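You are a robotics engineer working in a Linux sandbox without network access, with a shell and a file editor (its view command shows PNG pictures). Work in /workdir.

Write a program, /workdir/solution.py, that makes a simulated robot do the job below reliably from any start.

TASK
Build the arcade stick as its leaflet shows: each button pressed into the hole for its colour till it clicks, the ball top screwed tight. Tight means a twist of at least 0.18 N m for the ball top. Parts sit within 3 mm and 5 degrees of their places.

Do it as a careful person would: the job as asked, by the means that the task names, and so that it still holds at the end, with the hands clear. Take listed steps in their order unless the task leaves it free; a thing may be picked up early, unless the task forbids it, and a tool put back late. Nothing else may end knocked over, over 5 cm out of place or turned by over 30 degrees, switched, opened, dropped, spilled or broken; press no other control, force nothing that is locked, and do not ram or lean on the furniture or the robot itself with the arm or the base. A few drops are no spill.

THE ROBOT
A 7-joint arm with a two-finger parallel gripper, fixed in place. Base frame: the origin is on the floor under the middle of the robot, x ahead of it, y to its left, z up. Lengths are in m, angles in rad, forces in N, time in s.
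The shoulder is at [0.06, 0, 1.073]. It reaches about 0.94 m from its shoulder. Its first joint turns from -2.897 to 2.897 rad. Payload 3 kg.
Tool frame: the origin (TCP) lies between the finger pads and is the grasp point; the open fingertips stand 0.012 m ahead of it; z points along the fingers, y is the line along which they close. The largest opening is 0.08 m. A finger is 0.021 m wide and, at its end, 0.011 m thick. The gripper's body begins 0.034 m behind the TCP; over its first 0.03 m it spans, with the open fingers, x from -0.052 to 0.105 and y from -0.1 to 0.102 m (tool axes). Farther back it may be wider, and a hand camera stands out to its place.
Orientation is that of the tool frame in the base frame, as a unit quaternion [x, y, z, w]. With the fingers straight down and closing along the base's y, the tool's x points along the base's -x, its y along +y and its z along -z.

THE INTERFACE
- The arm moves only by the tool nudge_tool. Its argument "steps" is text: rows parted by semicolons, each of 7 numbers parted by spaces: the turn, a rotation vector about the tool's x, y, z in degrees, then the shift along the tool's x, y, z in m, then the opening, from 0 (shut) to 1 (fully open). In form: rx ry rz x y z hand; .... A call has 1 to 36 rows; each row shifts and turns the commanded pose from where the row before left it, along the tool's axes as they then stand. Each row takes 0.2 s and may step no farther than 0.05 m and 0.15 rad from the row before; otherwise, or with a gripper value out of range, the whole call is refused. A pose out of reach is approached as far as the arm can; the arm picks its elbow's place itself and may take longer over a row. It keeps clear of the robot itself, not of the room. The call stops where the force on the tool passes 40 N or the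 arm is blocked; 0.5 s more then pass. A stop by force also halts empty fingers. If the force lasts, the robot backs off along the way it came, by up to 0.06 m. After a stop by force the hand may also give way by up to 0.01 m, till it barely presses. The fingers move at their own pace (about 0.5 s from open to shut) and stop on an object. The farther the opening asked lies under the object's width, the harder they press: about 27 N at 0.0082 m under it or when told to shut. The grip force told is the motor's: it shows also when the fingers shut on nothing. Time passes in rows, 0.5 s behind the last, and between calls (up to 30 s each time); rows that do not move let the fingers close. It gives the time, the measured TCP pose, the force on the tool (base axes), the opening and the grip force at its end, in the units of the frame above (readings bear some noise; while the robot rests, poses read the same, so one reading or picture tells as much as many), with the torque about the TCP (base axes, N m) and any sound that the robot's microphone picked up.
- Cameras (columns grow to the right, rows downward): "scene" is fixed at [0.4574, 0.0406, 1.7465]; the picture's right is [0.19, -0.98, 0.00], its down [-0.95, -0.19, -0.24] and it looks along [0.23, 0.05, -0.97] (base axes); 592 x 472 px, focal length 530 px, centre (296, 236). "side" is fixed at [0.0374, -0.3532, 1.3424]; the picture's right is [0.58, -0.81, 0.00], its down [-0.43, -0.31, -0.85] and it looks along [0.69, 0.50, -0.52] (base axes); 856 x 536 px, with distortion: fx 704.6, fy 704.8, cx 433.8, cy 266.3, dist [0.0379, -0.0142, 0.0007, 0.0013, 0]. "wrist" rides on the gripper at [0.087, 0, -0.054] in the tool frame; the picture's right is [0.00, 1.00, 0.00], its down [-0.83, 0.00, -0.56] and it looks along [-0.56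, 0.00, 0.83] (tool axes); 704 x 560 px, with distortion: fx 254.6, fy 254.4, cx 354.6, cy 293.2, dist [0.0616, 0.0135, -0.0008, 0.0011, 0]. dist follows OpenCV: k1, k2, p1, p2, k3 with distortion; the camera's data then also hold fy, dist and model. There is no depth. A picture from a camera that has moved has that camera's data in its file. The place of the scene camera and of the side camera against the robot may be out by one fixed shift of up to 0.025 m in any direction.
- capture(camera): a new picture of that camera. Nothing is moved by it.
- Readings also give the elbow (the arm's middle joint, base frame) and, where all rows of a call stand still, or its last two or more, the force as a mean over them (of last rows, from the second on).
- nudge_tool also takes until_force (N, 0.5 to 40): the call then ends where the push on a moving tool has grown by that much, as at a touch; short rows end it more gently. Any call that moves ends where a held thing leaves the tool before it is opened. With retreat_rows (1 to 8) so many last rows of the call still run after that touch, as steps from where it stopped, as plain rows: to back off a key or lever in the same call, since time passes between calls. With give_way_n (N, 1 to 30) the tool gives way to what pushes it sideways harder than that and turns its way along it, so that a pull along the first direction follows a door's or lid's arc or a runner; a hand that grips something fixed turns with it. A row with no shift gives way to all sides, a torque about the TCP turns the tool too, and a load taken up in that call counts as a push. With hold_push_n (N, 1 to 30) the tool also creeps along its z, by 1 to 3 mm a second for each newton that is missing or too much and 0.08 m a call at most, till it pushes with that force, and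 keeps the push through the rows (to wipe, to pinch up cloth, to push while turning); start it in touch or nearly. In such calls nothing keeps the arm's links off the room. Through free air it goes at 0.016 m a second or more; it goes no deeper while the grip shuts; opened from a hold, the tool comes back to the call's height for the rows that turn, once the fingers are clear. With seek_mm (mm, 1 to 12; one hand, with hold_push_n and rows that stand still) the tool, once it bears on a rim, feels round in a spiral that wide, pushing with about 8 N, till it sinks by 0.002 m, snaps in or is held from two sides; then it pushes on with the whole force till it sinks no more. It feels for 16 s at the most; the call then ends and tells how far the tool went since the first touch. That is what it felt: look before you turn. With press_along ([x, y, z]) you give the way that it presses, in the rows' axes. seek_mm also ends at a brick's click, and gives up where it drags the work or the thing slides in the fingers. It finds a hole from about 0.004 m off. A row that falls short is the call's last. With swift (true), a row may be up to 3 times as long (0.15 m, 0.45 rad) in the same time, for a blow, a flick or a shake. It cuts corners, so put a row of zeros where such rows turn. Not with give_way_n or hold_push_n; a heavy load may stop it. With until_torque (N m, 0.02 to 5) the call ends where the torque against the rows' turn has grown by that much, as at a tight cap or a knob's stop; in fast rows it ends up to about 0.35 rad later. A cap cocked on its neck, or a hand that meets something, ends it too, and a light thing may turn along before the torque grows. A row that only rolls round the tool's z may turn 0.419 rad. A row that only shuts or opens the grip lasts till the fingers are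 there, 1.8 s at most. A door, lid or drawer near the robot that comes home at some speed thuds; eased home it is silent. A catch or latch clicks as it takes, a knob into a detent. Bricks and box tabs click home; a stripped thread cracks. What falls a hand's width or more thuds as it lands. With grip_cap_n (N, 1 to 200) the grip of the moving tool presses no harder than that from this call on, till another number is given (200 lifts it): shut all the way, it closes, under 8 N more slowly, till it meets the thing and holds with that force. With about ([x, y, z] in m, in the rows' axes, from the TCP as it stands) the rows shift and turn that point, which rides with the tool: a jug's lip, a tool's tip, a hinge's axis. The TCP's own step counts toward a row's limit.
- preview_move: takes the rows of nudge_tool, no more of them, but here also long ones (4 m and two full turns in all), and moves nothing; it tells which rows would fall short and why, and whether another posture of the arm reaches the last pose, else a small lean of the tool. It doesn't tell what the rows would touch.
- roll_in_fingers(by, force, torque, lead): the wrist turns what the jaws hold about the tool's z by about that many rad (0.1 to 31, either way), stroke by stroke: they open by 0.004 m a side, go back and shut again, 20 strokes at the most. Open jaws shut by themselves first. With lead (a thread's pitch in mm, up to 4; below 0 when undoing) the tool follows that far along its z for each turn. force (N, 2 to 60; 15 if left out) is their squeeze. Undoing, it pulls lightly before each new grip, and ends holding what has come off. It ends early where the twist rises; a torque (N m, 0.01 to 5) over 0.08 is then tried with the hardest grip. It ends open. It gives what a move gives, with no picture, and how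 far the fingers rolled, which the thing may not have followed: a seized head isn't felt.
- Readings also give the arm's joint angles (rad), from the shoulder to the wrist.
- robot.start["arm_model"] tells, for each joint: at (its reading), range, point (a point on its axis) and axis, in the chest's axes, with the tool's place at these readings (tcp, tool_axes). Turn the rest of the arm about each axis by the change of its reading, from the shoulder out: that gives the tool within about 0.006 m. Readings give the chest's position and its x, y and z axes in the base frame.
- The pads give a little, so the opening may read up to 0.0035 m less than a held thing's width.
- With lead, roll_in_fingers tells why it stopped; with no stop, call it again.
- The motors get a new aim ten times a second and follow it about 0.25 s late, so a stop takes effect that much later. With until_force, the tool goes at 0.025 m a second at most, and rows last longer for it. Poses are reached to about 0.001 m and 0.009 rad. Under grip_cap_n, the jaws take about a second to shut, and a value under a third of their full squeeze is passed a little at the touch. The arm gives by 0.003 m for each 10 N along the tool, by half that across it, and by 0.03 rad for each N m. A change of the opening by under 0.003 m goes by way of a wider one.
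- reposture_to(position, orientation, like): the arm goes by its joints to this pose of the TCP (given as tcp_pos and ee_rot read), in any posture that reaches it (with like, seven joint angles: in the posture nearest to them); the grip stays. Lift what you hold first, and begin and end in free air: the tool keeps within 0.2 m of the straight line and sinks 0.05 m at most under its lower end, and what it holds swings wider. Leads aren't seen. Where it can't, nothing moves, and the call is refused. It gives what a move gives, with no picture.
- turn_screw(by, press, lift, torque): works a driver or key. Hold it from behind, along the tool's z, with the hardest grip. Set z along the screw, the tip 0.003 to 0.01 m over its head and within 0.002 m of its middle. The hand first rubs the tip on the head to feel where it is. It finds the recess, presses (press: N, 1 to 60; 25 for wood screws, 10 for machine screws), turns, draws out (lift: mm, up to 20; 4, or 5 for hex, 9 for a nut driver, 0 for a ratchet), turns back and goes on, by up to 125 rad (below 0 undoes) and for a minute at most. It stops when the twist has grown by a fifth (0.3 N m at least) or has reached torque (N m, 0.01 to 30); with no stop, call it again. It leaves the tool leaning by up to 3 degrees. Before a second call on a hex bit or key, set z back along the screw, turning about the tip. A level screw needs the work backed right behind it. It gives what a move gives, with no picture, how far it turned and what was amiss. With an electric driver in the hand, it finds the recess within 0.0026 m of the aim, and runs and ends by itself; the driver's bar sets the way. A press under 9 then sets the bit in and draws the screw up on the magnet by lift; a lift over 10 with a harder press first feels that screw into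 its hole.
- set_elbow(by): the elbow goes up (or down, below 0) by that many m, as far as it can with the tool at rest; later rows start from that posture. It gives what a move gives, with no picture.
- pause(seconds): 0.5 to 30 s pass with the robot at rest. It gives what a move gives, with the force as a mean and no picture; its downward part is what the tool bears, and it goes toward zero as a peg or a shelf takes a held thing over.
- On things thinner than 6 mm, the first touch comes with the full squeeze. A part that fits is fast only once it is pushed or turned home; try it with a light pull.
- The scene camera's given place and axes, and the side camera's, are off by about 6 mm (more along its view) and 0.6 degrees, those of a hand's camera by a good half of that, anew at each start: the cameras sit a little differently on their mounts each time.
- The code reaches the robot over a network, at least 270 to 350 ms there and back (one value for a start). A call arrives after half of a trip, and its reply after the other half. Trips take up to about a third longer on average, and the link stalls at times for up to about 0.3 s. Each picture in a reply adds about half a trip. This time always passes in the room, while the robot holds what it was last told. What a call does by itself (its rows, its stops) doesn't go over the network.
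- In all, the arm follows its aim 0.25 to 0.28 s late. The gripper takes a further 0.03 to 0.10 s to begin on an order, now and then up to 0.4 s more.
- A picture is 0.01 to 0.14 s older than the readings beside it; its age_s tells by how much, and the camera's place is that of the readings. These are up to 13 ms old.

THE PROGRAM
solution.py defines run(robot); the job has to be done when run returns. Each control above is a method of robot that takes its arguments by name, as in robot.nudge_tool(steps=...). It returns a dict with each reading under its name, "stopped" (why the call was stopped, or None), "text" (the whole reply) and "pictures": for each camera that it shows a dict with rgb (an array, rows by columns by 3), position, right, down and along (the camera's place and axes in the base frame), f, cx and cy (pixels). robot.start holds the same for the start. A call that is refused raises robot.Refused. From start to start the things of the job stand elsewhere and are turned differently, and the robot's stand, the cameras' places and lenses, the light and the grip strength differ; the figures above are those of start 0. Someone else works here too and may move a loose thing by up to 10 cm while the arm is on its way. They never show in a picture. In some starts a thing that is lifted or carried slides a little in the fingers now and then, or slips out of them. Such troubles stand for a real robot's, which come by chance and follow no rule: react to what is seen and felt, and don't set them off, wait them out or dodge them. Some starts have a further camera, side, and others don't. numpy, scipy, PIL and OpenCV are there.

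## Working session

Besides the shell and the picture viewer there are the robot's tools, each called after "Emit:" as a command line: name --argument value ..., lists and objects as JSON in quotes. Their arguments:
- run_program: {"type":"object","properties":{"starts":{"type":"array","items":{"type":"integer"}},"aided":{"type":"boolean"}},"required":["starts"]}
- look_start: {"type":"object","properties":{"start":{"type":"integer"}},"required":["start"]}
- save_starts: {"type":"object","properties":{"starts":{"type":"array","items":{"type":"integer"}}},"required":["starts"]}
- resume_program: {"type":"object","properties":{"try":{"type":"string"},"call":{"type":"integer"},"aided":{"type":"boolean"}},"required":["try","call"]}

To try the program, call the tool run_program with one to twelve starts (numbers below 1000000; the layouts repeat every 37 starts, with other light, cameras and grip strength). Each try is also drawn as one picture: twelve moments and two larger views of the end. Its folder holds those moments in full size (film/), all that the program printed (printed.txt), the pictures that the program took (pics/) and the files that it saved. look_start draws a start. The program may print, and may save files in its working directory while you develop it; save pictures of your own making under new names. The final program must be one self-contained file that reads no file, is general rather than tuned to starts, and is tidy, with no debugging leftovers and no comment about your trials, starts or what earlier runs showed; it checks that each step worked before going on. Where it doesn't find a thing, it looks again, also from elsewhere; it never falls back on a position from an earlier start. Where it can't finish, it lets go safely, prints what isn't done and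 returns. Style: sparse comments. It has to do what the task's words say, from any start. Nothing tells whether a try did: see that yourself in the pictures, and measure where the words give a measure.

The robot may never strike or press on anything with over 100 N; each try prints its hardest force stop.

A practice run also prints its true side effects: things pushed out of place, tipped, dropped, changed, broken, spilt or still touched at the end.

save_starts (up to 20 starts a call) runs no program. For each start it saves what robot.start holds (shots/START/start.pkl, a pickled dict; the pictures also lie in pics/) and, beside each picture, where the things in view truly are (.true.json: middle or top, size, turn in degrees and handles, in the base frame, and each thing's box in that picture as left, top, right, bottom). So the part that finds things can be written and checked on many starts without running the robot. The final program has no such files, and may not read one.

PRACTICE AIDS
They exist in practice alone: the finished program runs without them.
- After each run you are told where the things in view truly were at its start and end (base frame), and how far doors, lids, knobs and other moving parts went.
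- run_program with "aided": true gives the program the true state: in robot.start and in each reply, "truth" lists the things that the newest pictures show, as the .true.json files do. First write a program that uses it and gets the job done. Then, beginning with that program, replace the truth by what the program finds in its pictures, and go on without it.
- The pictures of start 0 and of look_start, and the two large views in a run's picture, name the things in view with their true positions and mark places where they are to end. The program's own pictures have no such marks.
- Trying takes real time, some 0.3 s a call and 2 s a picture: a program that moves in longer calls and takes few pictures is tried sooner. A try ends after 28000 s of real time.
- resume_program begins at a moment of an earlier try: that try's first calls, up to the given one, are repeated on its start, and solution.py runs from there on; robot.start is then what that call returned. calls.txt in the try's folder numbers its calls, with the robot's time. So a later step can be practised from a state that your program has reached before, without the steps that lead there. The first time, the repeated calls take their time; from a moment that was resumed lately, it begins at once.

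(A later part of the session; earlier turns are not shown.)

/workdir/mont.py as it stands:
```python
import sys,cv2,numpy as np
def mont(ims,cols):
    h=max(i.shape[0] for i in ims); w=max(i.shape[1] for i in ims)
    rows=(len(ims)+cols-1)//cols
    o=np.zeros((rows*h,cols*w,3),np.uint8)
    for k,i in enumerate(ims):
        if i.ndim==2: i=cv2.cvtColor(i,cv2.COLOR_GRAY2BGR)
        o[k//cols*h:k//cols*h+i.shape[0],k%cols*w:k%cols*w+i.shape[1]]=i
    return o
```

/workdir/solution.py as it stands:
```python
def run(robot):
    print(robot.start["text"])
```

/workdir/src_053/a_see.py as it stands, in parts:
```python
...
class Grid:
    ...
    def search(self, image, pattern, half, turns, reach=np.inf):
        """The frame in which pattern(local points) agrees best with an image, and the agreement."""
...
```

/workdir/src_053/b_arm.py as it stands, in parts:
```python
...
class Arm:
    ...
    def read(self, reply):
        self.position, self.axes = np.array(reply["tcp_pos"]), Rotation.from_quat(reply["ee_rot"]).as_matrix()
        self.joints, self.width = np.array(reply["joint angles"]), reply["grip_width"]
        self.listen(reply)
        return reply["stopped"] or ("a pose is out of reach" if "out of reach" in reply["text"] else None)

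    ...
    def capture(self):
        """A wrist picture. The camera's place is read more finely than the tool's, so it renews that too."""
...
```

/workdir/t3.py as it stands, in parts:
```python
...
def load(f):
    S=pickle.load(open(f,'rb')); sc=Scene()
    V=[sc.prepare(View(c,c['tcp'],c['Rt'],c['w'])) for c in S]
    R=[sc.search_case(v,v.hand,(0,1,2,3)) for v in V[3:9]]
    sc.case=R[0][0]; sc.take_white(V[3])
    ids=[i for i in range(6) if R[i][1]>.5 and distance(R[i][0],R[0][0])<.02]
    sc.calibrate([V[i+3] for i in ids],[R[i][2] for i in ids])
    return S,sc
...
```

Emit:
resume_program --try "054_start2027" --call 201 --aided true

```text
start 2027: the program ran to its end; ended at 706 s after 0 calls; force stops 0; side effects: as button0 is still touched; as button1 is still touched; picture: runs/056_start2027/film.png
truly, at the start (base frame, m): arcade stick case middle [0.463, 0.11, 0.786], turned -90.0 degrees; shaft sleeve middle [0.698, 0.386, 0.754], turned 46.0 degrees; dust washer middle [0.618, 0.335, 0.763], turned -90.0 degrees; arcade button middle [0.325, 0.195, 0.753], turned 30.0 degrees; arcade button middle [0.397, 0.347, 0.753], turned -90.0 degrees; arcade button middle [0.685, 0.225, 0.753], turned -148.0 degrees; arcade button middle [0.462, 0.448, 0.753], turned -69.0 degrees; arcade button middle [0.363, 0.412, 0.753], turned 145.0 degrees; arcade button middle [0.525, 0.433, 0.753], turned -47.0 degrees; arcade button middle [0.393, 0.296, 0.753], turned 83.0 degrees; arcade button middle [0.451, 0.295, 0.753], turned -109.0 degrees; small start button middle [0.615, 0.102, 0.753], turned -49.0 degrees; ball top middle [0.585, 0.472, 0.756], turned 92.0 degrees; peg stand middle [0.618, 0.34, 0.753], turned -90.0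 degrees
truly, at the end (base frame, m): arcade stick case middle [0.463, 0.11, 0.786], turned -90.0 degrees; shaft sleeve middle [0.698, 0.386, 0.754], turned 46.0 degrees; dust washer middle [0.618, 0.335, 0.763], turned -90.0 degrees; arcade button middle [0.444, 0.046, 0.789], turned 33.0 degrees; arcade button middle [0.438, 0.01, 0.799], turned -89.0 degrees; arcade button middle [0.483, 0.039, 0.789], turned -88.0 degrees; arcade button middle [0.444, 0.082, 0.789], turned -65.0 degrees; arcade button middle [0.43, 0.115, 0.789], turned 144.0 degrees; arcade button middle [0.477, 0.003, 0.789], turned -49.0 degrees; arcade button middle [0.469, 0.108, 0.789], turned 77.0 degrees; arcade button middle [0.483, 0.075, 0.789], turned -95.0 degrees; small start button middle [0.529, 0.142, 0.789], turned -49.0 degrees; ball top middle [0.585, 0.472, 0.756], turned 92.0 degrees; memory stick middle [0.498, -0.131, 0.769], turned -90.0 degrees; thumb nut middle [0.375, -0.13, 0.762], turned -90.0 degrees; thumb nut middle [0.375, -0.166, 0.762], turned -90.0 degrees
time: 705.7
tcp_pos: [0.441, 0.0094, 0.8138]
ee_rot: [1.0, 0.001, 0.003, -0.003]
ft_force: [0.9, -0.1, 0.4]
mean force: [0.65, -0.26, 2.1]
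moment: [0.0, -0.01, 0.02]
grip_width: 0.0316
grip_force: 32.3
joint angles: [0.113, 0.134, -0.075, 2.777, 0.07, 0.227, -3.173]
elbow: [0.1846, 0.0087, 1.3729]
joints allow a turn about the tool's z of: [5.934, -0.524]
the tool went since the first touch: [0.0031, -0.0006, -0.0074]
chest position: [0.0002, -0.0002, 1.073]
chest axes: [[1.0, 0.0, 0.0], [0.0, 1.0, 0.0], [0.0, 0.0, 1.0]]
stopped in row 2: it sank and bears again, or is held from two sides; the commanded pose is now the measured one
```

```bash
cd /workdir && cp clean_v2.py solution.py && sed -n '198,206p' runs/054_start2027/calls.txt; grep -h "force" runs/053_start238/log.txt | grep -i "stop" | grep -v "grown\|push on" | cut -c1-420 | head -8; cat src/dbg.py | head -60
```

```text
198 711.6 s nudge_tool
199 712.0 s capture
200 717.8 s nudge_tool
201 720.8 s nudge_tool
202 722.9 s nudge_tool
203 723.3 s capture
204 732.2 s nudge_tool
205 733.8 s reposture_to
206 736.7 s nudge_tool
48 nudge move<feel<insert t158 rows 20 [321.8 185.1 817.1] F [-1.0, 0.5, 1.4] Mz 0.04 w25.3 q [0.81 0.02 -0.19 2.87 -0.21 0.39 -0.37] ["stopped in row 15: the force on the tool changed by as much as was asked; the commanded pose now lies on the row's line, as far along as the tool got"] stopped in row 15: the force on the tool changed by as much as was asked; the commanded pose now lies on the row's line, as far alon
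49 nudge seek<insert<bring t162 rows 2 [321.4 185.2 807.7] F [0.0, -0.2, 0.0] Mz 0.03 w25.3 q [0.81 0.06 -0.19 2.87 -0.21 0.35 -0.37] ['mean force: [-0.67, -0.4, 0.97]', 'the tool went since the first touch: [-0.0001, 0.0, -0.0001]', 'stopped in row 2: the force on the tool passed its limit at 40 N (the readings are from after the stop); the commanded pose is now the measured one'] stopped in row 2: the force on the 
53 nudge move<feel<press_home t174 rows 33 [321.  185.7 814.7] F [-0.5, 0.3, 0.2] Mz -0.02 w0.0 q [0.86 0.02 -0.24 2.96 0.02 0.16 -0.59] ['heard: snap', "stopped in row 22: the force on the tool changed by as much as was asked; the commanded pose now lies on the row's line, as far along as the tool got"] stopped in row 22: the force on the tool changed by as much as was asked; the commanded pose now lies on the row's
71 nudge move<feel<press_home t240 rows 34 [383.2 214.1 814.5] F [-0.2, 0.6, 0.7] Mz 0.02 w0.0 q [0.82 0.15 -0.21 2.75 0.11 0.24 -0.68] ['heard: snap', "stopped in row 23: the force on the tool changed by as much as was asked; the commanded pose now lies on the row's line, as far along as the tool got"] stopped in row 23: the force on the tool changed by as much as was asked; the commanded pose now lies on the row's 
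92 nudge move<feel<insert t318 rows 22 [372.3 248.7 817.5] F [-0.6, -0.9, 1.4] Mz -0.01 w31.4 q [0.74 0.15 -0.06 2.72 0.01 0.28 -0.90] ["stopped in row 15: the force on the tool changed by as much as was asked; the commanded pose now lies on the row's line, as far along as the tool got"] stopped in row 15: the force on the tool changed by as much as was asked; the commanded pose now lies on the row's line, as far alo
93 nudge seek<insert<bring t322 rows 2 [372.7 248.  806.3] F [-1.3, 0.0, -0.7] Mz -0.04 w31.4 q [0.73 0.19 -0.05 2.71 0.02 0.24 -0.91] ['mean force: [-0.61, -1.03, 0.95]', 'the tool went since the first touch: [-0.0001, -0.0004, -0.011]', 'stopped in row 2: the force on the tool passed its limit at 40 N (the readings are from after the stop); the commanded pose is now the measured one'] stopped in row 2: the force on
97 nudge move<feel<press_home t333 rows 34 [372.1 248.3 813.9] F [0.0, 0.0, -0.8] Mz -0.01 w0.1 q [0.72 0.16 -0.04 2.72 0.04 0.25 -0.93] ['heard: snap', "stopped in row 25: the force on the tool changed by as much as was asked; the commanded pose now lies on the row's line, as far along as the tool got"] stopped in row 25: the force on the tool changed by as much as was asked; the commanded pose now lies on the row's
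122 nudge move<feel<press_home t430 rows 34 [374.7 284.7 814.2] F [0.4, -0.4, -0.1] Mz 0.0 w0.2 q [0.70 0.21 0.03 2.64 -0.02 0.29 -0.43] ['heard: snap', "stopped in row 24: the force on the tool changed by as much as was asked; the commanded pose now lies on the row's line, as far along as the tool got"] stopped in row 24: the force on the tool changed by as much as was asked; the commanded pose now lies on the row's


# ---- practice-only tracing
import pickle, time, traceback, sys
np.set_printoptions(suppress=True, precision=1, linewidth=200)
LOG = open('log.txt', 'w'); SHOTS = []
def say(*a): print(*a, file=LOG, flush=True)
class Spy:
    def __init__(s, robot): s.r = robot; s.start = robot.start; s.Refused = robot.Refused; s.truth = None; s.n = 0; s.t = 0; s.leant = 0
    def __getattr__(s, name):
        f = getattr(s.r, name)
        def call(**k):
            r = f(**k); s.n += 1
            if name == 'capture': s.truth = r.get('truth'); s.pic = r['pictures']['wrist']; return r
            if 'tcp_pos' not in r: return r
            s.t = r['time']
            if s.t > TMAX[0]: TMAX[0] += 500; raise Failed('too long for practice')
            if 'leant on' in r['text'] and s.leant < 2: s.leant += 1; print('LEANT@%d' % s.n, [l for l in r['text'].split('\n') if 'leant' in l])
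            skip = ('time','tcp_pos','ee_rot','ft_force','moment','grip_width','grip_force','joint angles','elbow','joints allow','chest','stops so far','hardest press')
            extra = [l for l in r['text'].split('\n') if not l.startswith(skip)]
            fr = sys._getframe(1); who = []
            while fr: who.append(fr.f_code.co_name); fr = fr.f_back
            who = [w for w in who if w in vars(Builder) and w != 'attempt'][:3]
            say(s.n, name[:5], '<'.join(who), 't%.0f' % s.t, 'rows', k.get('steps','').count(';')+1, np.array(r['tcp_pos'])*1000, 'F', r['ft_force'], 'Mz', r['moment'][2], 'w%.1f' % (r['grip_width']*1000), 'q', '[%s]' % ' '.join('%.2f' % v for v in r['joint angles']), extra or '', r['stopped'] or '')
            return r
        return call
_look, _observe, _plan, _run = Builder.look, Builder.observe, Builder.plan, run
NAME = {'start':'small','sleeve':'shaft','washer':'dust','ball':'ball'}
def terr(b, p):
    T = [a for a in b.robot.truth or [] if a['name'].startswith(NAME.get(p.kind, 'arcade b'))]
    if not T: return ''
    a = min(T, key=lambda a: np.linalg.norm(p.centre - a['centre'])); return 'err%s tilt%d' % ((p.centre - a['centre'])*1000, a['tilt'])
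def look(b):
    v = _look(b); sc = b.scene; fr = sys._getframe(1); who = []
    while fr: who.append(fr.f_code.co_name); fr = fr.f_back
    who = [w for w in who if w in vars(Builder) and w not in ('attempt', 'observe')][:2]
    pic = dict(b.robot.pic); pic['rgb'] = cv2.imencode('.jpg', pic['rgb'], [cv2.IMWRITE_JPEG_QUALITY, 98, cv2.IMWRITE_JPEG_SAMPLING_FACTOR, cv2.IMWRITE_JPEG_SAMPLING_FACTOR_444])[1]
    SHOTS.append(dict(pic=pic, p=v.tool_position, R=v.tool_axes, w=v.gap, truth=b.robot.truth, n=b.robot.n, who=who, held=b.held and (b.held.kind, b.held.centre, b.held.axis),
        state=dict(correction=sc.correction, edge_bias=sc.edge_bias, white=sc.white, desk=sc.desk, case=sc.case, stand=sc.stand, done=sc.done, may_lie=set(sc.may_lie))))
    say(b.robot.n, 'LOOK #%d' % (len(SHOTS)-1), who, 'cpu%.0f' % time.process_time(), ('held ' + b.held.kind + ' ' + terr(b, b.carried())) if b.held else '')
    if b.held:
        a = min([a for a in b.robot.truth or [] if a['name'].startswith(NAME.get(b.held.kind, 'arcade b'))], key=lambda a: np.linalg.norm(b.arm.position - a['centre']), default=None)
        if a: say('    in hand', (a['centre'] - b.arm.position) @ b.arm.axes * 1000, 'believed', b.held.centre * 1000)
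    return v
ORACLE = False
def observe(b):
    v = _observe(b); sc = b.scene
    if ORACLE:
        for kind in ('start', 'sleeve', 'washer'):
            a = next((a for a in b.robot.truth or [] if a['name'].startswith(NAME[kind])), None)
            if a and sc.count_loose(kind) and not (b.held and b.held.kind == kind) and a['tilt'] < 10:
                sc.loose = [p for p in sc.loose if p.kind != kind and distance(p.centre, np.array(a['centre'])) > .015] + [Part(kind, np.array(a['centre']), UP, .9, .001, UP, True)]
    T = [a for a in b.robot.truth or [] if 'case' in a['name']]
    near = min(sc.loose, key=lambda p: distance(p.centre, b.arm.position), default=None)
    say('    case', 'DOUBT' if sc.case_in_doubt else v.case_seen, sc.case[:3]*1000, (sc.case[:2]-T[0]['centre'][:2])*1000 if T else '', 'loose', ' '.join(p.kind[:2]+'%d' % (p.match*100)+('L' if p.axis[2] < .9 else '')+('' if p.confirmed else '?') for p in sc.loose),
        ('ball tilt %.0f az %.0f ev %.2f' % (np.degrees(np.arccos(sc.ball_axis[2])), np.degrees(np.arctan2(sc.ball_axis[1], sc.ball_axis[0])), sc.ball_evidence)) if sc.done == 11 else '',
        ('| near %s %s %s' % (near.kind, near.centre*1000, terr(b, near))) if near and distance(near.centre, b.arm.position) < .03 else '')
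    return v
_fs = Scene.find_stray
def find_stray(sc, views, kind):
```

```bash
cd /workdir && cat > t18.py <<'E'
import glob,re,collections,sys
C=collections.defaultdict(list); N=collections.Counter()
for f in sorted(glob.glob('runs/0[345]*_start*/log.txt')):
    L=[l for l in open(f) if re.match(r'\d+ (nudge|roll_|repos|set_e)',l)]
    for i,l in enumerate(L):
        who=l.split()[2]; N[who]+=1
        m=re.search(r'limit at (\d+) N',l)
        if m: C[who].append((int(m[1]),f[5:-8],l.split()[0]))
for w,v in sorted(C.items(),key=lambda x:-len(x[1])):
    print(w,len(v),'of',N[w],sorted(collections.Counter(a[0] for a in v).items()),[a for a in v if a[0]>44][:8])
print(len(glob.glob('runs/0[345]*_start*/log.txt')))
E
python t18.py; grep -h "seek<insert" runs/05[13]*/log.txt | sed -E 's/ F \[[^]]*\]//; s/Mz.*mean force/ mf/; s/the tool went since the first touch/went/; s/stopped in row 2: //; s/; the commanded.*//' | cut -c1-190 | head -70
```

```text
seek<insert<bring 50 of 468 [(40, 50)] []
move<feel<press_home 24 of 749 [(40, 24)] []
let_go<insert<bring 17 of 868 [(40, 17)] []
seek<start_thread<bring 5 of 79 [(40, 5)] []
pick<pick_upright<bring 2 of 1277 [(40, 2)] []
move<move<build 2 of 167 [(40, 2)] []
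start_thread<bring<fit 2 of 73 [(41, 1), (54, 1)] [(54, '051_start404', '305')]
move<feel<pick 1 of 67 [(40, 1)] []
tighten<fit<build 1 of 221 [(40, 1)] []
113
47 nudge seek<insert<bring t164 rows 2 [411.9 427.7 806. ]  mf: [-0.25, -1.07, 1.35]', 'went: [-0.0001, -0.001, -0.0116]', 'it sank and bears again, or is held from two sides
66 nudge seek<insert<bring t233 rows 2 [391.3 364.3 806.1]  mf: [0.44, -0.5, 2.11]', 'went: [0.0007, 0.0009, 0.0]', 'the force on the tool passed its limit at 40 N (the readings are from aft
85 nudge seek<insert<bring t303 rows 2 [423.4 348.1 806.3]  mf: [-1.23, 0.04, 1.53]', 'went: [-0.0009, 0.0002, -0.0135]', 'it sank and bears again, or is held from two sides
125 nudge seek<insert<bring t468 rows 2 [468.7 288.8 805.8]  mf: [0.15, -1.16, 2.12]', 'went: [0.0007, -0.0004, -0.0001]', 'it sank and bears again, or is held from two sides
177 nudge seek<insert<bring t691 rows 2 [357.9 342.4 807.4]  mf: [-0.82, -0.07, 1.08]', 'went: [-0.0016, 0.0, -0.0158]', 'heard: snap', 'it sank and bears again, or is held from two sides
198 nudge seek<insert<bring t776 rows 2 [391.3 326.1 813.6]  mf: [0.13, 0.23, 2.37]', 'went: [0.0012, -0.0005, -0.0006]'] 
220 nudge seek<insert<bring t853 rows 2 [414.5 298.2 808.9]  mf: [-0.63, -0.67, 2.23]', 'went: [-0.0008, -0.0012, -0.0078]', 'it sank and bears again, or is held from two sides
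266 nudge seek<insert<bring t1016 rows 2 [323.4 417.2 819.8]  mf: [-0.49, 0.12, 0.62]', 'went: [-0.0006, -0.0005, -0.0259]', 'it sank and bears again, or is held from two sides
49 nudge seek<insert<bring t174 rows 2 [ 233.9 -567.1  809.2]  mf: [-1.33, -0.23, 2.29]', 'went: [-0.0002, -0.0007, -0.0031]', 'it sank and bears again, or is held from two sides
140 nudge seek<insert<bring t535 rows 2 [ 201.9 -466.7  806.6]  mf: [-0.39, -0.6, 2.28]', 'went: [-0.0002, 0.0001, 0.0]'] 
166 nudge seek<insert<bring t654 rows 2 [ 168.9 -482.8  813.3]  mf: [-0.43, 0.06, 2.23]', 'went: [-0.0008, 0.0004, -0.0003]'] 
185 nudge seek<insert<bring t730 rows 2 [ 134.  -483.9  808.4]  mf: [1.09, -0.09, 2.21]', 'went: [0.0003, 0.0003, -0.0041]', 'it sank and bears again, or is held from two sides
204 nudge seek<insert<bring t817 rows 2 [  99.  -479.9  808.8]  mf: [0.05, -0.53, 2.17]', 'went: [0.0001, 0.0002, 0.0]', 'it sank and bears again, or is held from two sides
223 nudge seek<insert<bring t890 rows 2 [ 283.9 -491.4  819.7]  mf: [0.09, 0.43, 0.85]', 'went: [-0.0003, 0.0004, -0.0256]', 'it sank and bears again, or is held from two sides
49 nudge seek<insert<bring t170 rows 2 [358.4 442.7 806.1]  mf: [-0.6, -1.51, 1.65]', 'went: [-0.0005, -0.0014, -0.0127]', 'it sank and bears again, or is held from two sides
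68 nudge seek<insert<bring t245 rows 2 [342.8 377.1 806. ]  mf: [-0.28, 0.42, 2.7]', 'went: [0.0005, -0.0009, 0.0001]', 'it sank and bears again, or is held from two sides
92 nudge seek<insert<bring t338 rows 2 [375.5 364.5 806.1]  mf: [1.2, 0.16, 2.05]', 'went: [0.0004, 0.0002, -0.0039]', 'it sank and bears again, or is held from two sides
118 nudge seek<insert<bring t455 rows 2 [401.8 339.1 808.1]  mf: [0.31, -0.11, 2.24]', 'went: [0.0002, -0.0004, 0.0021]'] 
137 nudge seek<insert<bring t529 rows 2 [423.  308.1 806. ]  mf: [0.0, 0.55, 1.23]', 'went: [0.0, 0.0008, -0.0108]', 'it sank and bears again, or is held from two sides
156 nudge seek<insert<bring t609 rows 2 [310.  353.5 806.2]  mf: [0.35, -0.19, 1.97]', 'went: [0.0008, -0.0009, 0.0]', 'it sank and bears again, or is held from two sides
196 nudge seek<insert<bring t761 rows 2 [369.7 315.  806.1]  mf: [0.3, -2.28, 1.88]', 'went: [0.0005, -0.0014, -0.0044]', 'it sank and bears again, or is held from two sides
240 nudge seek<insert<bring t918 rows 2 [270.  426.9 819.4]  mf: [-0.4, -0.35, 1.0]', 'went: [-0.0001, -0.0009, -0.0261]', 'it sank and bears again, or is held from two sides
49 nudge seek<insert<bring t180 rows 2 [448.  253.6 806.2]  mf: [-1.72, 0.24, 2.22]', 'went: [-0.0014, -0.0002, -0.0047]', 'it sank and bears again, or is held from two sides
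70 nudge seek<insert<bring t251 rows 2 [389.7 219.7 806.1]  mf: [-0.12, -1.04, 1.38]', 'went: [-0.0002, -0.0005, -0.0122]', 'it sank and bears again, or is held from two sides
160 nudge seek<insert<bring t594 rows 2 [404.2 150.3 806.1]  mf: [0.55, -1.17, 2.22]', 'went: [0.0, -0.0002, 0.0]', 'it sank and bears again, or is held from two sides
179 nudge seek<insert<bring t671 rows 2 [398.6 114.4 806. ]  mf: [1.4, -1.5, 1.32]', 'went: [0.0, -0.0006, -0.0064]', 'it sank and bears again, or is held from two sides
216 nudge seek<insert<bring t815 rows 2 [364.  193.4 813. ]  mf: [-0.69, 0.09, 2.04]', 'went: [-0.0021, 0.0001, 0.0]', 'the force on the tool passed its limit at 40 N (the readings are from 
321 nudge seek<insert<bring t1201 rows 2 [372.5 307.3 820.5]  mf: [1.45, -0.05, 2.63]', 'went: [0.0002, 0.0006, 0.0]', 'it sank and bears again, or is held from two sides
49 nudge seek<insert<bring t176 rows 2 [501.5 116.3 806.2]  mf: [-0.2, -0.15, 2.1]', 'went: [-0.001, 0.0012, 0.0]', 'it sank and bears again, or is held from two sides
75 nudge seek<insert<bring t272 rows 2 [438.   89.5 805.9]  mf: [-0.79, -0.6, 1.06]', 'went: [-0.0004, -0.0003, -0.0126]', 'it sank and bears again, or is held from two sides
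94 nudge seek<insert<bring t340 rows 2 [448.1  52.8 806.1]  mf: [-0.8, -0.71, 1.25]', 'went: [-0.0007, -0.0005, -0.0124]', 'it sank and bears again, or is held from two sides
113 nudge seek<insert<bring t413 rows 2 [443.6  18.4 806.2]  mf: [-2.14, 0.18, 1.26]', 'went: [-0.0008, -0.0004, -0.0063]', 'it sank and bears again, or is held from two sides
132 nudge seek<insert<bring t488 rows 2 [433.6 -15.4 806.1]  mf: [0.21, 1.33, 1.66]', 'went: [0.0007, 0.0009, 0.0]', 'the force on the tool passed its limit at 40 N (the readings are from af
156 nudge seek<insert<bring t590 rows 2 [400.4 100.6 806.2]  mf: [-0.38, 0.34, 1.31]', 'went: [-0.0005, 0.0, 0.0001]', 'the force on the tool passed its limit at 40 N (the readings are from 
243 nudge seek<insert<bring t926 rows 2 [434.8 176.5 819.3]  mf: [0.19, 0.43, 0.75]', 'went: [0.0002, 0.0006, -0.0257]', 'it sank and bears again, or is held from two sides
264 nudge seek<insert<bring t999 rows 2 [435.4 176.5 806.5]  mf: [0.14, 0.62, 1.2]', 'went: [0.0016, 0.0008, -0.0219]', 'the force on the tool passed its limit at 40 N (the readings are from
49 nudge seek<insert<bring t173 rows 2 [445.3 440.7 806.1]  mf: [-0.9, -0.89, 1.36]', 'went: [-0.0005, -0.0003, -0.0119]', 'it sank and bears again, or is held from two sides
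68 nudge seek<insert<bring t259 rows 2 [423.4 375.8 806. ]  mf: [0.74, 0.2, 2.06]', 'went: [0.0001, -0.0009, 0.0]'] 
94 nudge seek<insert<bring t362 rows 2 [455.7 359.6 806.1]  mf: [-0.86, 1.07, 2.03]', 'went: [-0.0011, -0.0004, -0.005]', 'it sank and bears again, or is held from two sides
131 nudge seek<insert<bring t515 rows 2 [498.9 301.7 805.9]  mf: [-0.11, 0.0, 2.1]', 'went: [-0.0006, -0.0008, -0.0001]', 'it sank and bears again, or is held from two sides
150 nudge seek<insert<bring t592 rows 2 [389.6 356.1 808.9]  mf: [0.12, 0.25, 2.31]', 'went: [-0.0005, -0.0013, 0.0001]', 'it sank and bears again, or is held from two sides
187 nudge seek<insert<bring t740 rows 2 [445.8 313.  808.1]  mf: [0.72, -0.18, 2.31]', 'went: [0.0006, -0.0004, -0.0025]', 'it sank and bears again, or is held from two sides
231 nudge seek<insert<bring t905 rows 2 [355.6 434.1 818.9]  mf: [0.32, 0.92, 1.62]', 'went: [0.0, 0.0021, -0.0266]', 'it sank and bears again, or is held from two sides
253 nudge seek<insert<bring t984 rows 2 [356.3 431.7 805.9]  mf: [-0.42, -0.02, 1.6]', 'went: [0.0016, 0.0, -0.0232]', 'it sank and bears again, or is held from two sides
51 nudge seek<insert<bring t180 rows 2 [ 139.2 -501.8  805.9]  mf: [-0.19, 0.77, 1.26]', 'went: [-0.001, 0.0014, -0.0128]', 'it sank and bears again, or is held from two sides
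95 nudge seek<insert<bring t358 rows 2 [  79.4 -446.6  807.4]  mf: [0.19, -1.14, 2.37]', 'went: [-0.0001, 0.0, -0.0001]'] 
114 nudge seek<insert<bring t440 rows 2 [  44.  -441.7  806.1]  mf: [-0.37, -0.35, 2.24]', 'went: [-0.0001, 0.0004, 0.0]', 'it sank and bears again, or is held from two sides
133 nudge seek<insert<bring t527 rows 2 [   9.3 -428.7  806.2]  mf: [-0.01, -0.04, 2.35]', 'went: [0.0009, 0.0025, 0.0002]'] 
152 nudge seek<insert<bring t605 rows 2 [ 127.4 -398.2  808.2]  mf: [1.18, -0.38, 2.27]', 'went: [0.0013, 0.0007, -0.0037]', 'it sank and bears again, or is held from two sides
207 nudge seek<insert<bring t815 rows 2 [  20.5 -391.   807.8]  mf: [0.33, 0.11, 1.86]', 'went: [0.0005, 0.0, 0.0001]', 'it sank and bears again, or is held from two sides
226 nudge seek<insert<bring t880 rows 2 [ 201.9 -435.6  818.3]  mf: [0.12, -0.47, 0.7]', 'went: [0.0006, -0.0012, -0.0261]', 'it sank and bears again, or is held from two sides
244 nudge seek<insert<bring t944 rows 2 [ 202.3 -435.9  806.1]  mf: [-0.03, 0.03, 1.13]', 'went: [0.0013, -0.0008, -0.0242]', 'it sank and bears again, or is held from two sides
47 nudge seek<insert<bring t166 rows 2 [ 276.3 -415.8  806. ]  mf: [-0.58, 1.35, 1.77]', 'went: [-0.0005, 0.0009, -0.0127]', 'it sank and bears again, or is held from two sides
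66 nudge seek<insert<bring t231 rows 2 [ 207.4 -422.7  806.1]  mf: [-0.46, 1.18, 1.47]', 'went: [-0.0005, 0.0012, -0.0119]', 'it sank and bears again, or is held from two sides
85 nudge seek<insert<bring t316 rows 2 [ 207.3 -459.2  806.1]  mf: [0.36, -0.39, 2.22]', 'went: [-0.0001, 0.0008, -0.0001]'] 
140 nudge seek<insert<bring t528 rows 2 [ 176.5 -401.3  808.4]  mf: [-0.74, 0.94, 1.66]', 'went: [-0.0003, 0.0011, -0.0105]', 'it sank and bears again, or is held from two sides
159 nudge seek<insert<bring t613 rows 2 [ 175.9 -437.6  811.6]  mf: [0.0, -0.08, 2.28]', 'went: [-0.0001, -0.0005, -0.0012]'] 
198 nudge seek<insert<bring t758 rows 2 [ 141.  -500.3  810.8]  mf: [-1.24, 0.58, 1.64]', 'went: [-0.0011, 0.0006, -0.0078]', 'it sank and bears again, or is held from two sides
217 nudge seek<insert<bring t832 rows 2 [ 231.6 -337.9  819.6]  mf: [0.21, 0.08, 1.12]', 'went: [0.0004, 0.0006, 0.0]', 'it sank and bears again, or is held from two sides
235 nudge seek<insert<bring t898 rows 2 [ 231.7 -338.2  806.1]  mf: [-0.34, 0.21, 1.88]', 'went: [0.0017, 0.0008, -0.0238]', 'it sank and bears again, or is held from two sides
51 nudge seek<insert<bring t182 rows 2 [510.  151.8 806. ]  mf: [-0.66, -0.47, 1.26]', 'went: [-0.0006, -0.0004, -0.0111]', 'it sank and bears again, or is held from two sides
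122 nudge seek<insert<bring t462 rows 2 [421.  219.5 806.9]  mf: [0.74, -0.2, 2.09]', 'went: [0.0004, -0.0001, -0.0001]', 'the force on the tool passed its limit at 40 N (the readings are fr
202 nudge seek<insert<bring t768 rows 2 [434.  257.1 809.8]  mf: [-0.72, -0.34, 1.85]', 'went: [-0.0002, -0.0007, 0.0]', 'it sank and bears again, or is held from two sides
260 nudge seek<insert<bring t975 rows 2 [578.6 213.4 818.6]  mf: [-0.31, -0.76, 1.46]', 'went: [-0.0012, -0.0013, -0.027]', 'it sank and bears again, or is held from two sides
49 nudge seek<insert<bring t180 rows 2 [478.2 240.3 806.2]  mf: [0.59, -0.23, 2.01]', 'went: [-0.0002, -0.0008, 0.0001]', 'the force on the tool passed its limit at 40 N (the readings are fr
101 nudge seek<insert<bring t378 rows 2 [432.4 175.8 807. ]  mf: [0.63, 0.41, 2.01]', 'went: [-0.0005, 0.0011, 0.0]', 'it sank and bears again, or is held from two sides
120 nudge seek<insert<bring t452 rows 2 [432.5 138.4 806. ]  mf: [-0.11, -1.44, 1.67]', 'went: [-0.0001, -0.0005, -0.0061]', 'it sank and bears again, or is held from two sides
49 nudge seek<insert<bring t182 rows 2 [408.9 254.8 806.2]  mf: [0.32, -0.82, 2.07]', 'went: [0.0, -0.0009, -0.0001]', 'it sank and bears again, or is held from two sides
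68 nudge seek<insert<bring t259 rows 2 [459.5 209.1 806.1]  mf: [0.04, -0.06, 2.08]', 'went: [-0.0002, -0.0009, -0.0001]', 'the force on the tool passed its limit at 40 N (the readings are f
87 nudge seek<insert<bring t338 rows 2 [487.7 233.7 806.1]  mf: [-0.65, -0.07, 2.18]', 'went: [-0.0002, 0.0003, 0.0]', 'it sank and bears again, or is held from two sides
```

```bash
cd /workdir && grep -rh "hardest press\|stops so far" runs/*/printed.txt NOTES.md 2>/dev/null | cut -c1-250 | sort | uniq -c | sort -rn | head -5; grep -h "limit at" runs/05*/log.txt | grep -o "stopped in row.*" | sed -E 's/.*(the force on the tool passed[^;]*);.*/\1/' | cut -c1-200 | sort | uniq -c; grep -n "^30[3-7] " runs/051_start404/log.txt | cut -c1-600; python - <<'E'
import glob,cv2,json
from mont import *
fs=sorted(glob.glob('runs/054_start2027/pics/*wrist.png'))
caps=[int(l.split()[0]) for l in open('runs/054_start2027/calls.txt') if 'capture' in l]
ims=[]
for c,f in zip(caps,fs[1:]):
    if c>=230:
        j=json.load(open(f[:-3]+'json')); print(c,f[-14:],j['position'],j['along'])
        im=cv2.resize(cv2.imread(f),(282,224),interpolation=cv2.INTER_AREA); cv2.putText(im,str(c),(5,20),0,.6,(0,0,255),2); ims.append(im)
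cv2.imwrite('v/a.png',mont(ims[:24],6))
E
```

```text
      1 washer t 79.3 p [0.4187, 0.2913, 0.8062] F [-0.5, 0.4, 0.4] M [0.0, -0.01, 0.02] w 0.0386 37.3 ['stops so far: 1, the hardest at 40 N', 'stopped in row 20: the force on the tool passed its limit at 40 N (the readings are from after the stop); the com
      1 shut t 98.4 p [0.5964, 0.3149, 0.7626] F [-1.1, 1.4, 25.7] M [0.28, 0.07, 0.1] w 0.0 26.6 ['mean force: [-3.36, 0.53, 25.94]', 'stops so far: 1, the hardest at 40 N'] None
      1 shut t 97.0 p [0.605, 0.2398, 0.758] F [0.0, -0.3, 0.1] M [-0.02, -0.02, 0.01] w 0.0 28.6 ['mean force: [0.06, 0.11, 0.18]', 'stops so far: 1, the hardest at 40 N'] None
      1 shut t 83.4 p [0.6459, -0.1891, 0.7703] F [4.5, 1.7, 25.9] M [0.59, 2.12, -0.19] w 0.0327 40.6 ['mean force: [4.11, 0.95, 25.49]', 'stops so far: 11, the hardest at 61 N'] None
      1 shut t 49.7 p [0.6423, -0.1837, 0.7709] F [4.0, 1.2, 27.8] M [0.84, 1.93, -0.13] w 0.0324 40.6 ['mean force: [2.71, 0.94, 28.69]', 'stops so far: 7, the hardest at 58 N'] None
     36 the force on the tool passed its limit at 40 N (the readings are from after the stop)
      1 the force on the tool passed its limit at 54 N (the readings are from after the stop)
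502:303 nudge seek<start_thread<bring t1132 rows 2 [380.5 171.2 845.3] F [-0.9, -1.0, 3.9] Mz -0.02 w32.4 q [-1.20 0.43 1.49 2.77 -0.93 0.54 -1.34] ['mean force: [-0.23, -0.03, 2.67]', 'the tool went since the first touch: [0.0, 0.0, 0.0]', 'stopped in row 2: it sank and bears again, or is held from two sides; the commanded pose is now the measured one'] stopped in row 2: it sank and bears again, or is held from two sides; the commanded pose is now the measured one
503:304 LOOK #80 ['start_thread', 'bring'] cpu237 held ball err[-0.7  1.8  0.8] tilt0
505:305 nudge start_thread<bring<fit t1136 rows 17 [378.7 170.3 843.3] F [-2.0, 3.0, -3.5] Mz 0.02 w32.2 q [-1.36 0.06 1.80 2.84 -0.22 0.33 0.85] ['stopped in row 15: the force on the tool passed its limit at 54 N (the readings are from after the stop); the commanded pose is now the measured one'] stopped in row 15: the force on the tool passed its limit at 54 N (the readings are from after the stop); the commanded pose is now the measured one
506:306 nudge move<feel<start_thread t1138 rows 13 [378.7 170.4 843.3] F [1.5, -2.7, -0.7] Mz 0.05 w32.2 q [-1.36 0.06 1.80 2.84 -0.21 0.33 0.84] ["stopped in row 1: the force on the tool changed by as much as was asked; the commanded pose now lies on the row's line, as far along as the tool got"] stopped in row 1: the force on the tool changed by as much as was asked; the commanded pose now lies on the row's line, as far along as the tool got
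507:307 nudge move<move<start_thread t1139 rows 3 [378.8 170.4 843.3] F [-6.2, -6.2, 8.5] Mz 0.01 w32.2 q [-1.35 0.06 1.80 2.84 -0.20 0.33 0.83] ['mean force: [-4.91, -4.65, 6.92]'] 
230 /272_wrist.png [0.4738, 0.4604, 0.8541] [-0.2865, -0.487, -0.8251]
232 /274_wrist.png [0.4313, 0.382, 0.893] [-0.3367, -0.4471, -0.8286]
234 /276_wrist.png [0.4857, 0.4503, 0.9315] [-0.3391, -0.4485, -0.8269]
237 /279_wrist.png [0.4849, 0.4526, 0.8486] [-0.3481, -0.4441, -0.8256]
242 /285_wrist.png [0.5245, 0.0252, 0.935] [-0.5592, -0.0751, -0.8256]
244 /287_wrist.png [0.5216, 0.0227, 0.8804] [-0.5591, -0.0755, -0.8256]
252 /295_wrist.png [0.7539, 0.3958, 0.9634] [-0.1566, -0.0195, -0.9875]
255 /299_wrist.png [0.7554, 0.3957, 0.8773] [-0.1647, -0.0221, -0.9861]
260 /304_wrist.png [0.5113, 0.206, 0.9641] [-0.1567, -0.0192, -0.9875]
262 /306_wrist.png [0.5097, 0.2039, 0.9491] [-0.1569, -0.0195, -0.9874]
268 /313_wrist.png [0.3789, 0.1591, 0.9822] [0.504, 0.2509, -0.8264]
273 /318_wrist.png [0.5358, 0.3124, 0.9299] [0.542, 0.1518, -0.8266]
276 /321_wrist.png [0.5348, 0.314, 0.8519] [0.5419, 0.1517, -0.8266]
281 /326_wrist.png [0.3723, 0.1782, 0.9317] [0.539, 0.1506, -0.8288]
283 /329_wrist.png [0.3724, 0.1709, 0.8982] [0.5459, 0.1533, -0.8237]
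289 /335_wrist.png [0.3787, 0.1585, 0.9827] [0.5007, 0.249, -0.8291]
291 /337_wrist.png [0.5611, 0.389, 0.9323] [0.1441, 0.5448, -0.8261]
294 /340_wrist.png [0.5628, 0.3898, 0.8399] [0.1443, 0.5447, -0.8261]
299 /346_wrist.png [0.5249, 0.1457, 0.9316] [-0.4464, 0.3392, -0.828]
301 /348_wrist.png [0.523, 0.1437, 0.9104] [-0.4462, 0.3393, -0.8281]
304 /351_wrist.png [0.523, 0.1455, 0.894] [-0.4529, 0.3444, -0.8224]
313 /361_wrist.png [0.3783, 0.1571, 0.9828] [0.504, 0.251, -0.8265]
```

View /workdir/v/a.png

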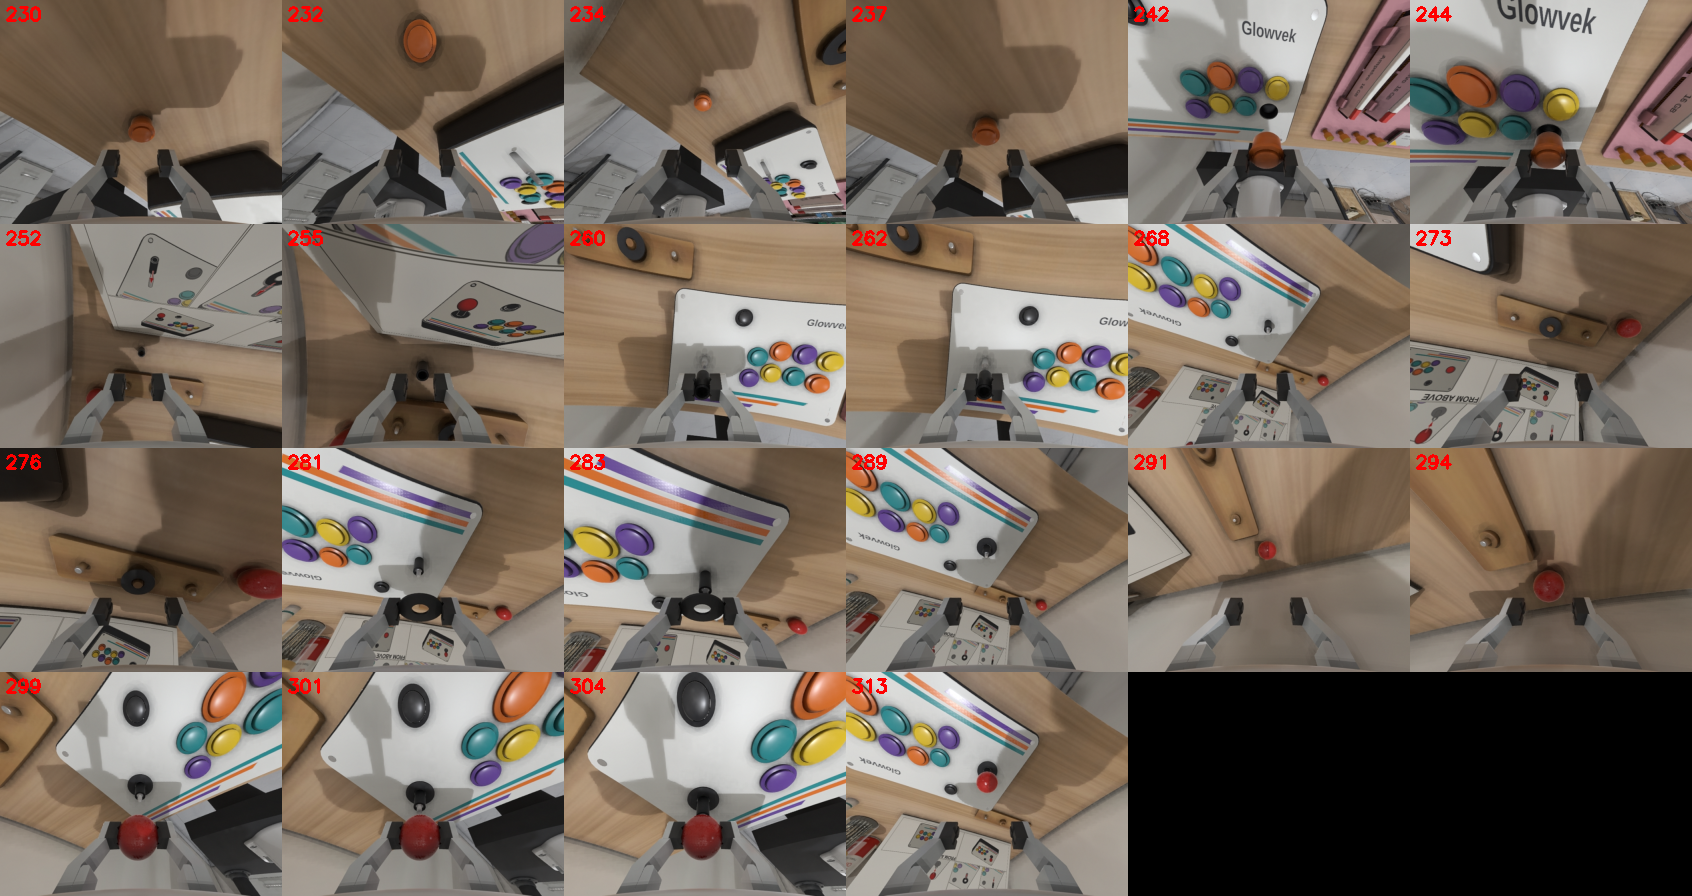

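```bash
cd /workdir && cat > t19.py <<'E'
import glob,re,collections,sys,numpy as np
rows=[]
for f in sorted(glob.glob('runs/0[345]*_start*/log.txt')):
    L=open(f).read().split('\n')
    for i,l in enumerate(L):
        m=re.match(r"(\d+) LOOK #(\d+) \['line_up'.*held (\w+) err\[([^\]]*)\] tilt(\d+)",l)
        if m and 'in hand' in L[i+1]:
            a,b=[np.array(x.split(),float) for x in re.findall(r'\[([^\]]*)\]',L[i+1])]
            nxt=[x for x in L[i+1:i+12] if re.match(r'\d+ (nudge|LOOK)',x)]
            last=len(nxt)>0 and 'LOOK' not in nxt[0] and ('<insert' in nxt[0] and 'line_up' not in nxt[0] or 'feel<start_thread' in nxt[0])
            if last: rows.append((f[5:-8],int(m[1]),int(m[2]),m[3],a-b,int(m[5]),nxt[1] if len(nxt)>1 else ''))
print(len(rows))
for kinds in (('start','teal','orange','purple','yellow'),('sleeve',),('washer',),('ball',)):
    R=[r for r in rows if r[3] in kinds]; e=np.array([r[4] for r in R])
    print(kinds[0],len(R),'med',np.median(e,0).round(1),'|x|>1.5,2,3,4:',[(abs(e[:,0])>t).sum() for t in (1.5,2,3,4)],'|z|>2,3:',[(abs(e[:,2])>t).sum() for t in (2,3)],'tilt>5',sum(r[5]>5 for r in R))
    for r in R:
        if abs(r[4][0])>2.2 or abs(r[4][2])>3 or r[5]>6: print('   ',r[:4],r[4].round(1),r[5],re.sub(r'.*(went since the first touch: [^\]]*\]).*',r'\1',r[6])[:70])
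E
python t19.py
```

```text
949
start 722 med [-0.1  0.   0.2] |x|>1.5,2,3,4: [np.int64(68), np.int64(21), np.int64(4), np.int64(2)] |z|>2,3: [np.int64(12), np.int64(7)] tilt>5 9
    ('030_start6', 208, 52, 'orange') [-2.6 -0.3  2.2] 1 went since the first touch: [0.001, -0.0022, -0.0127]
    ('033_start225', 88, 29, 'orange') [-1.6 -0.3  4. ] 0 went since the first touch: [-0.0005, 0.0003, -0.0078]
    ('034_start1', 449, 137, 'orange') [-0.4 -1.6 -2.3] 83 451 nudge let_go<insert<bring t1680 rows 2 [643.5 127.7 816.6] F [0.2,
    ('034_start1', 562, 172, 'orange') [-0.2  0.6  7.4] 0 564 nudge let_go<insert<bring t2174 rows 2 [643.6 127.1 815.6] F [0.9,
    ('034_start13', 424, 126, 'teal') [ 3.4 -1.6 -3.3] 84 426 nudge let_go<insert<bring t1615 rows 2 [546.5 175.5 816.2] F [0.0,
    ('035_start127', 101, 35, 'orange') [-2.6  0.2  0.3] 0 went since the first touch: [-0.0013, 0.001, -0.0118]
    ('035_start19', 49, 20, 'start') [-2.8 -0.2  0.8] 0 went since the first touch: [-0.0015, 0.0011, -0.0099]
    ('036_start46', 111, 41, 'start') [-6.1  0.1 -0.7] 82 went since the first touch: [0.0039, -0.0007, -0.0053]
    ('036_start46', 218, 73, 'start') [-1.4  0.5  0.2] 83 went since the first touch: [0.0015, -0.001, -0.0054]
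    ('036_start46', 297, 98, 'start') [-1.3 -0.3 -0.1] 83 went since the first touch: [0.0016, -0.0009, -0.0049]
    ('036_start46', 349, 112, 'start') [-0.6 -0.  -0.1] 90 went since the first touch: [0.0007, -0.0005, 0.0005]
    ('036_start49', 228, 86, 'start') [-3.6  0.5  0. ] 76 went since the first touch: [0.0046, -0.0022, -0.0038]
    ('036_start49', 285, 103, 'start') [-2.6 -0.5  0.9] 84 went since the first touch: [-0.001, -0.0015, -0.0016]
    ('039_start152', 91, 37, 'start') [-8.5  0.3 -2.8] 74 went since the first touch: [0.0062, 0.0015, -0.0033]
    ('044_start376', 195, 52, 'orange') [-2.8 -0.6  0.7] 0 went since the first touch: [0.0011, -0.0011, -0.009]
    ('044_start377', 45, 19, 'start') [-0.4  0.5  4.1] 0 went since the first touch: [-0.0001, -0.001, -0.015]
    ('044_start385', 117, 34, 'purple') [ 2.5 -1.3  0.8] 1 went since the first touch: [-0.0005, -0.0007, -0.0092]
    ('044_start386', 118, 38, 'purple') [0.6 0.3 3.5] 0 120 nudge let_go<insert<bring t433 rows 2 [375.6 284.7 811.4] F [0.2, 
    ('051_start1117', 175, 47, 'purple') [-0.3  0.5  5. ] 0 went since the first touch: [-0.0016, 0.0, -0.0158]
    ('051_start391', 47, 20, 'start') [-2.6 -0.5  0.3] 0 went since the first touch: [-0.0005, -0.0014, -0.0127]
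    ('053_start183', 208, 57, 'orange') [ 2.3 -0.3  1.1] 0 went since the first touch: [-0.0003, 0.0008, -0.0022]
    ('053_start376', 203, 55, 'orange') [-2.6  0.   1.5] 0 went since the first touch: [0.0002, -0.0006, -0.0083]
    ('053_start411', 108, 34, 'purple') [-0.3  0.1  3.8] 0 110 nudge let_go<insert<bring t393 rows 2 [461.  123.7 810.8] F [0.1, 
sleeve 74 med [-0.4 -0.   0.1] |x|>1.5,2,3,4: [np.int64(5), np.int64(1), np.int64(0), np.int64(0)] |z|>2,3: [np.int64(0), np.int64(0)] tilt>5 1
    ('033_start230', 353, 95, 'sleeve') [-0.4  0.6 -0.1] 179 355 nudge move<feel<insert t1443 rows 13 [367.1 122.8 827.6] F [-1.0, 
washer 74 med [-0.2  0.   0. ] |x|>1.5,2,3,4: [np.int64(3), np.int64(1), np.int64(1), np.int64(0)] |z|>2,3: [np.int64(0), np.int64(0)] tilt>5 1
    ('044_start372', 281, 81, 'washer') [3.5 0.8 0.1] 177 went since the first touch: [0.0031, 0.0039, -0.0271]
ball 79 med [0.3 0.  0.2] |x|>1.5,2,3,4: [np.int64(3), np.int64(0), np.int64(0), np.int64(0)] |z|>2,3: [np.int64(3), np.int64(2)] tilt>5 4
    ('035_start33', 270, 69, 'ball') [-0.2 -1.2  3.5] 0 went since the first touch: [0.0002, 0.0001, -0.0037]
    ('039_start158', 283, 79, 'ball') [-0.2  0.7  0.1] 58 went since the first touch: [-0.0046, -0.0027, 0.0001]
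    ('039_start158', 291, 82, 'ball') [0.2 0.5 0. ] 58 went since the first touch: [-0.0048, -0.0031, 0.0]
    ('044_start380', 260, 70, 'ball') [-0.5 -1.2  0. ] 58 went since the first touch: [-0.005, 0.002, 0.0]
    ('044_start380', 268, 73, 'ball') [-0.3 -0.7  0.3] 57 went since the first touch: [-0.0038, 0.0032, 0.0]
    ('044_start386', 365, 107, 'ball') [1.3 0.1 5.6] 1 went since the first touch: [-0.0006, -0.0005, -0.0041]
```

```bash
cd /workdir && cat > probe.py <<'E'
import numpy as np, re, time
from scipy.spatial.transform import Rotation
CAP=None
def run(robot):
    S={'r':robot.start}; R0=Rotation.from_quat([1,0,0,0]).as_matrix()
    rng=np.random.default_rng(time.time_ns()%100000)
    def go(goal,step,**k):
        r=S['r']; p=np.array(r['tcp_pos']); A=Rotation.from_quat(r['ee_rot']).as_matrix()
        d=(np.array(goal)-p); n=int(np.linalg.norm(d)/step)+1
        turn=Rotation.from_matrix(A.T@R0).as_rotvec(degrees=True)/n
        rows=[[*turn,*(d@A/n),0]]*n+[[0]*7]*2
        S['r']=robot.nudge_tool(steps=';'.join(' '.join('%.6f'%v for v in row) for row in rows),**k); return S['r']
    def short(r):
        t=r['text']; m=re.search(r'limit at (\d+)',t); w=re.search(r'first touch: (.*)',t)
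        return 'z%.1f w%.1f %s %s %s'%(r['tcp_pos'][2]*1e3,r['grip_width']*1e3,'F'+m[1] if m else '',w[1] if w else '','SNAP' if 'snap' in t else '')
    x0=np.array([.441,.0094])
    for n in range(30):
        r=go([*S['r']['tcp_pos'][:2],.832],.003)
        if r['grip_width']<.02 or r['stopped']: print('lift',short(r)); break
        T=robot.capture(camera='wrist')['truth']
        b=min((a for a in T if 'arcade b' in a['name']),key=lambda a:np.linalg.norm(np.array(a['centre'])-r['tcp_pos']))
        off=np.array(b['centre'])-r['tcp_pos']
        c=[a for a in T if 'case' in a['name']][0]['centre']
        x0=np.array([.438,.010])+np.array(c[:2])-[.463,.110]-off[:2]
        a=rng.uniform(0,2*np.pi); d=rng.uniform(2,3.5)*1e-3*np.array([np.cos(a),np.sin(a)])
        go([*(x0+d),.832],.003)
        f=go([*(x0+d),.791-off[2]+.0005],.001,until_force=2.5)
        s=S['r']=robot.nudge_tool(steps='0 0 0 0 0 0 0;0 0 0 0 0 0 0',hold_push_n=3,seek_mm=5,press_along=[0,0,1],**({'grip_cap_n':CAP} if CAP else {}))
        print(n,(off*1e3).round(0),b['tilt'],(d*1e3).round(1),'| feel',short(f),'| seek',short(s))
        if s['grip_width']<.02 or 'snap' in s['text']: break
E
cp probe.py solution.py
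```

```text
(no output)
```

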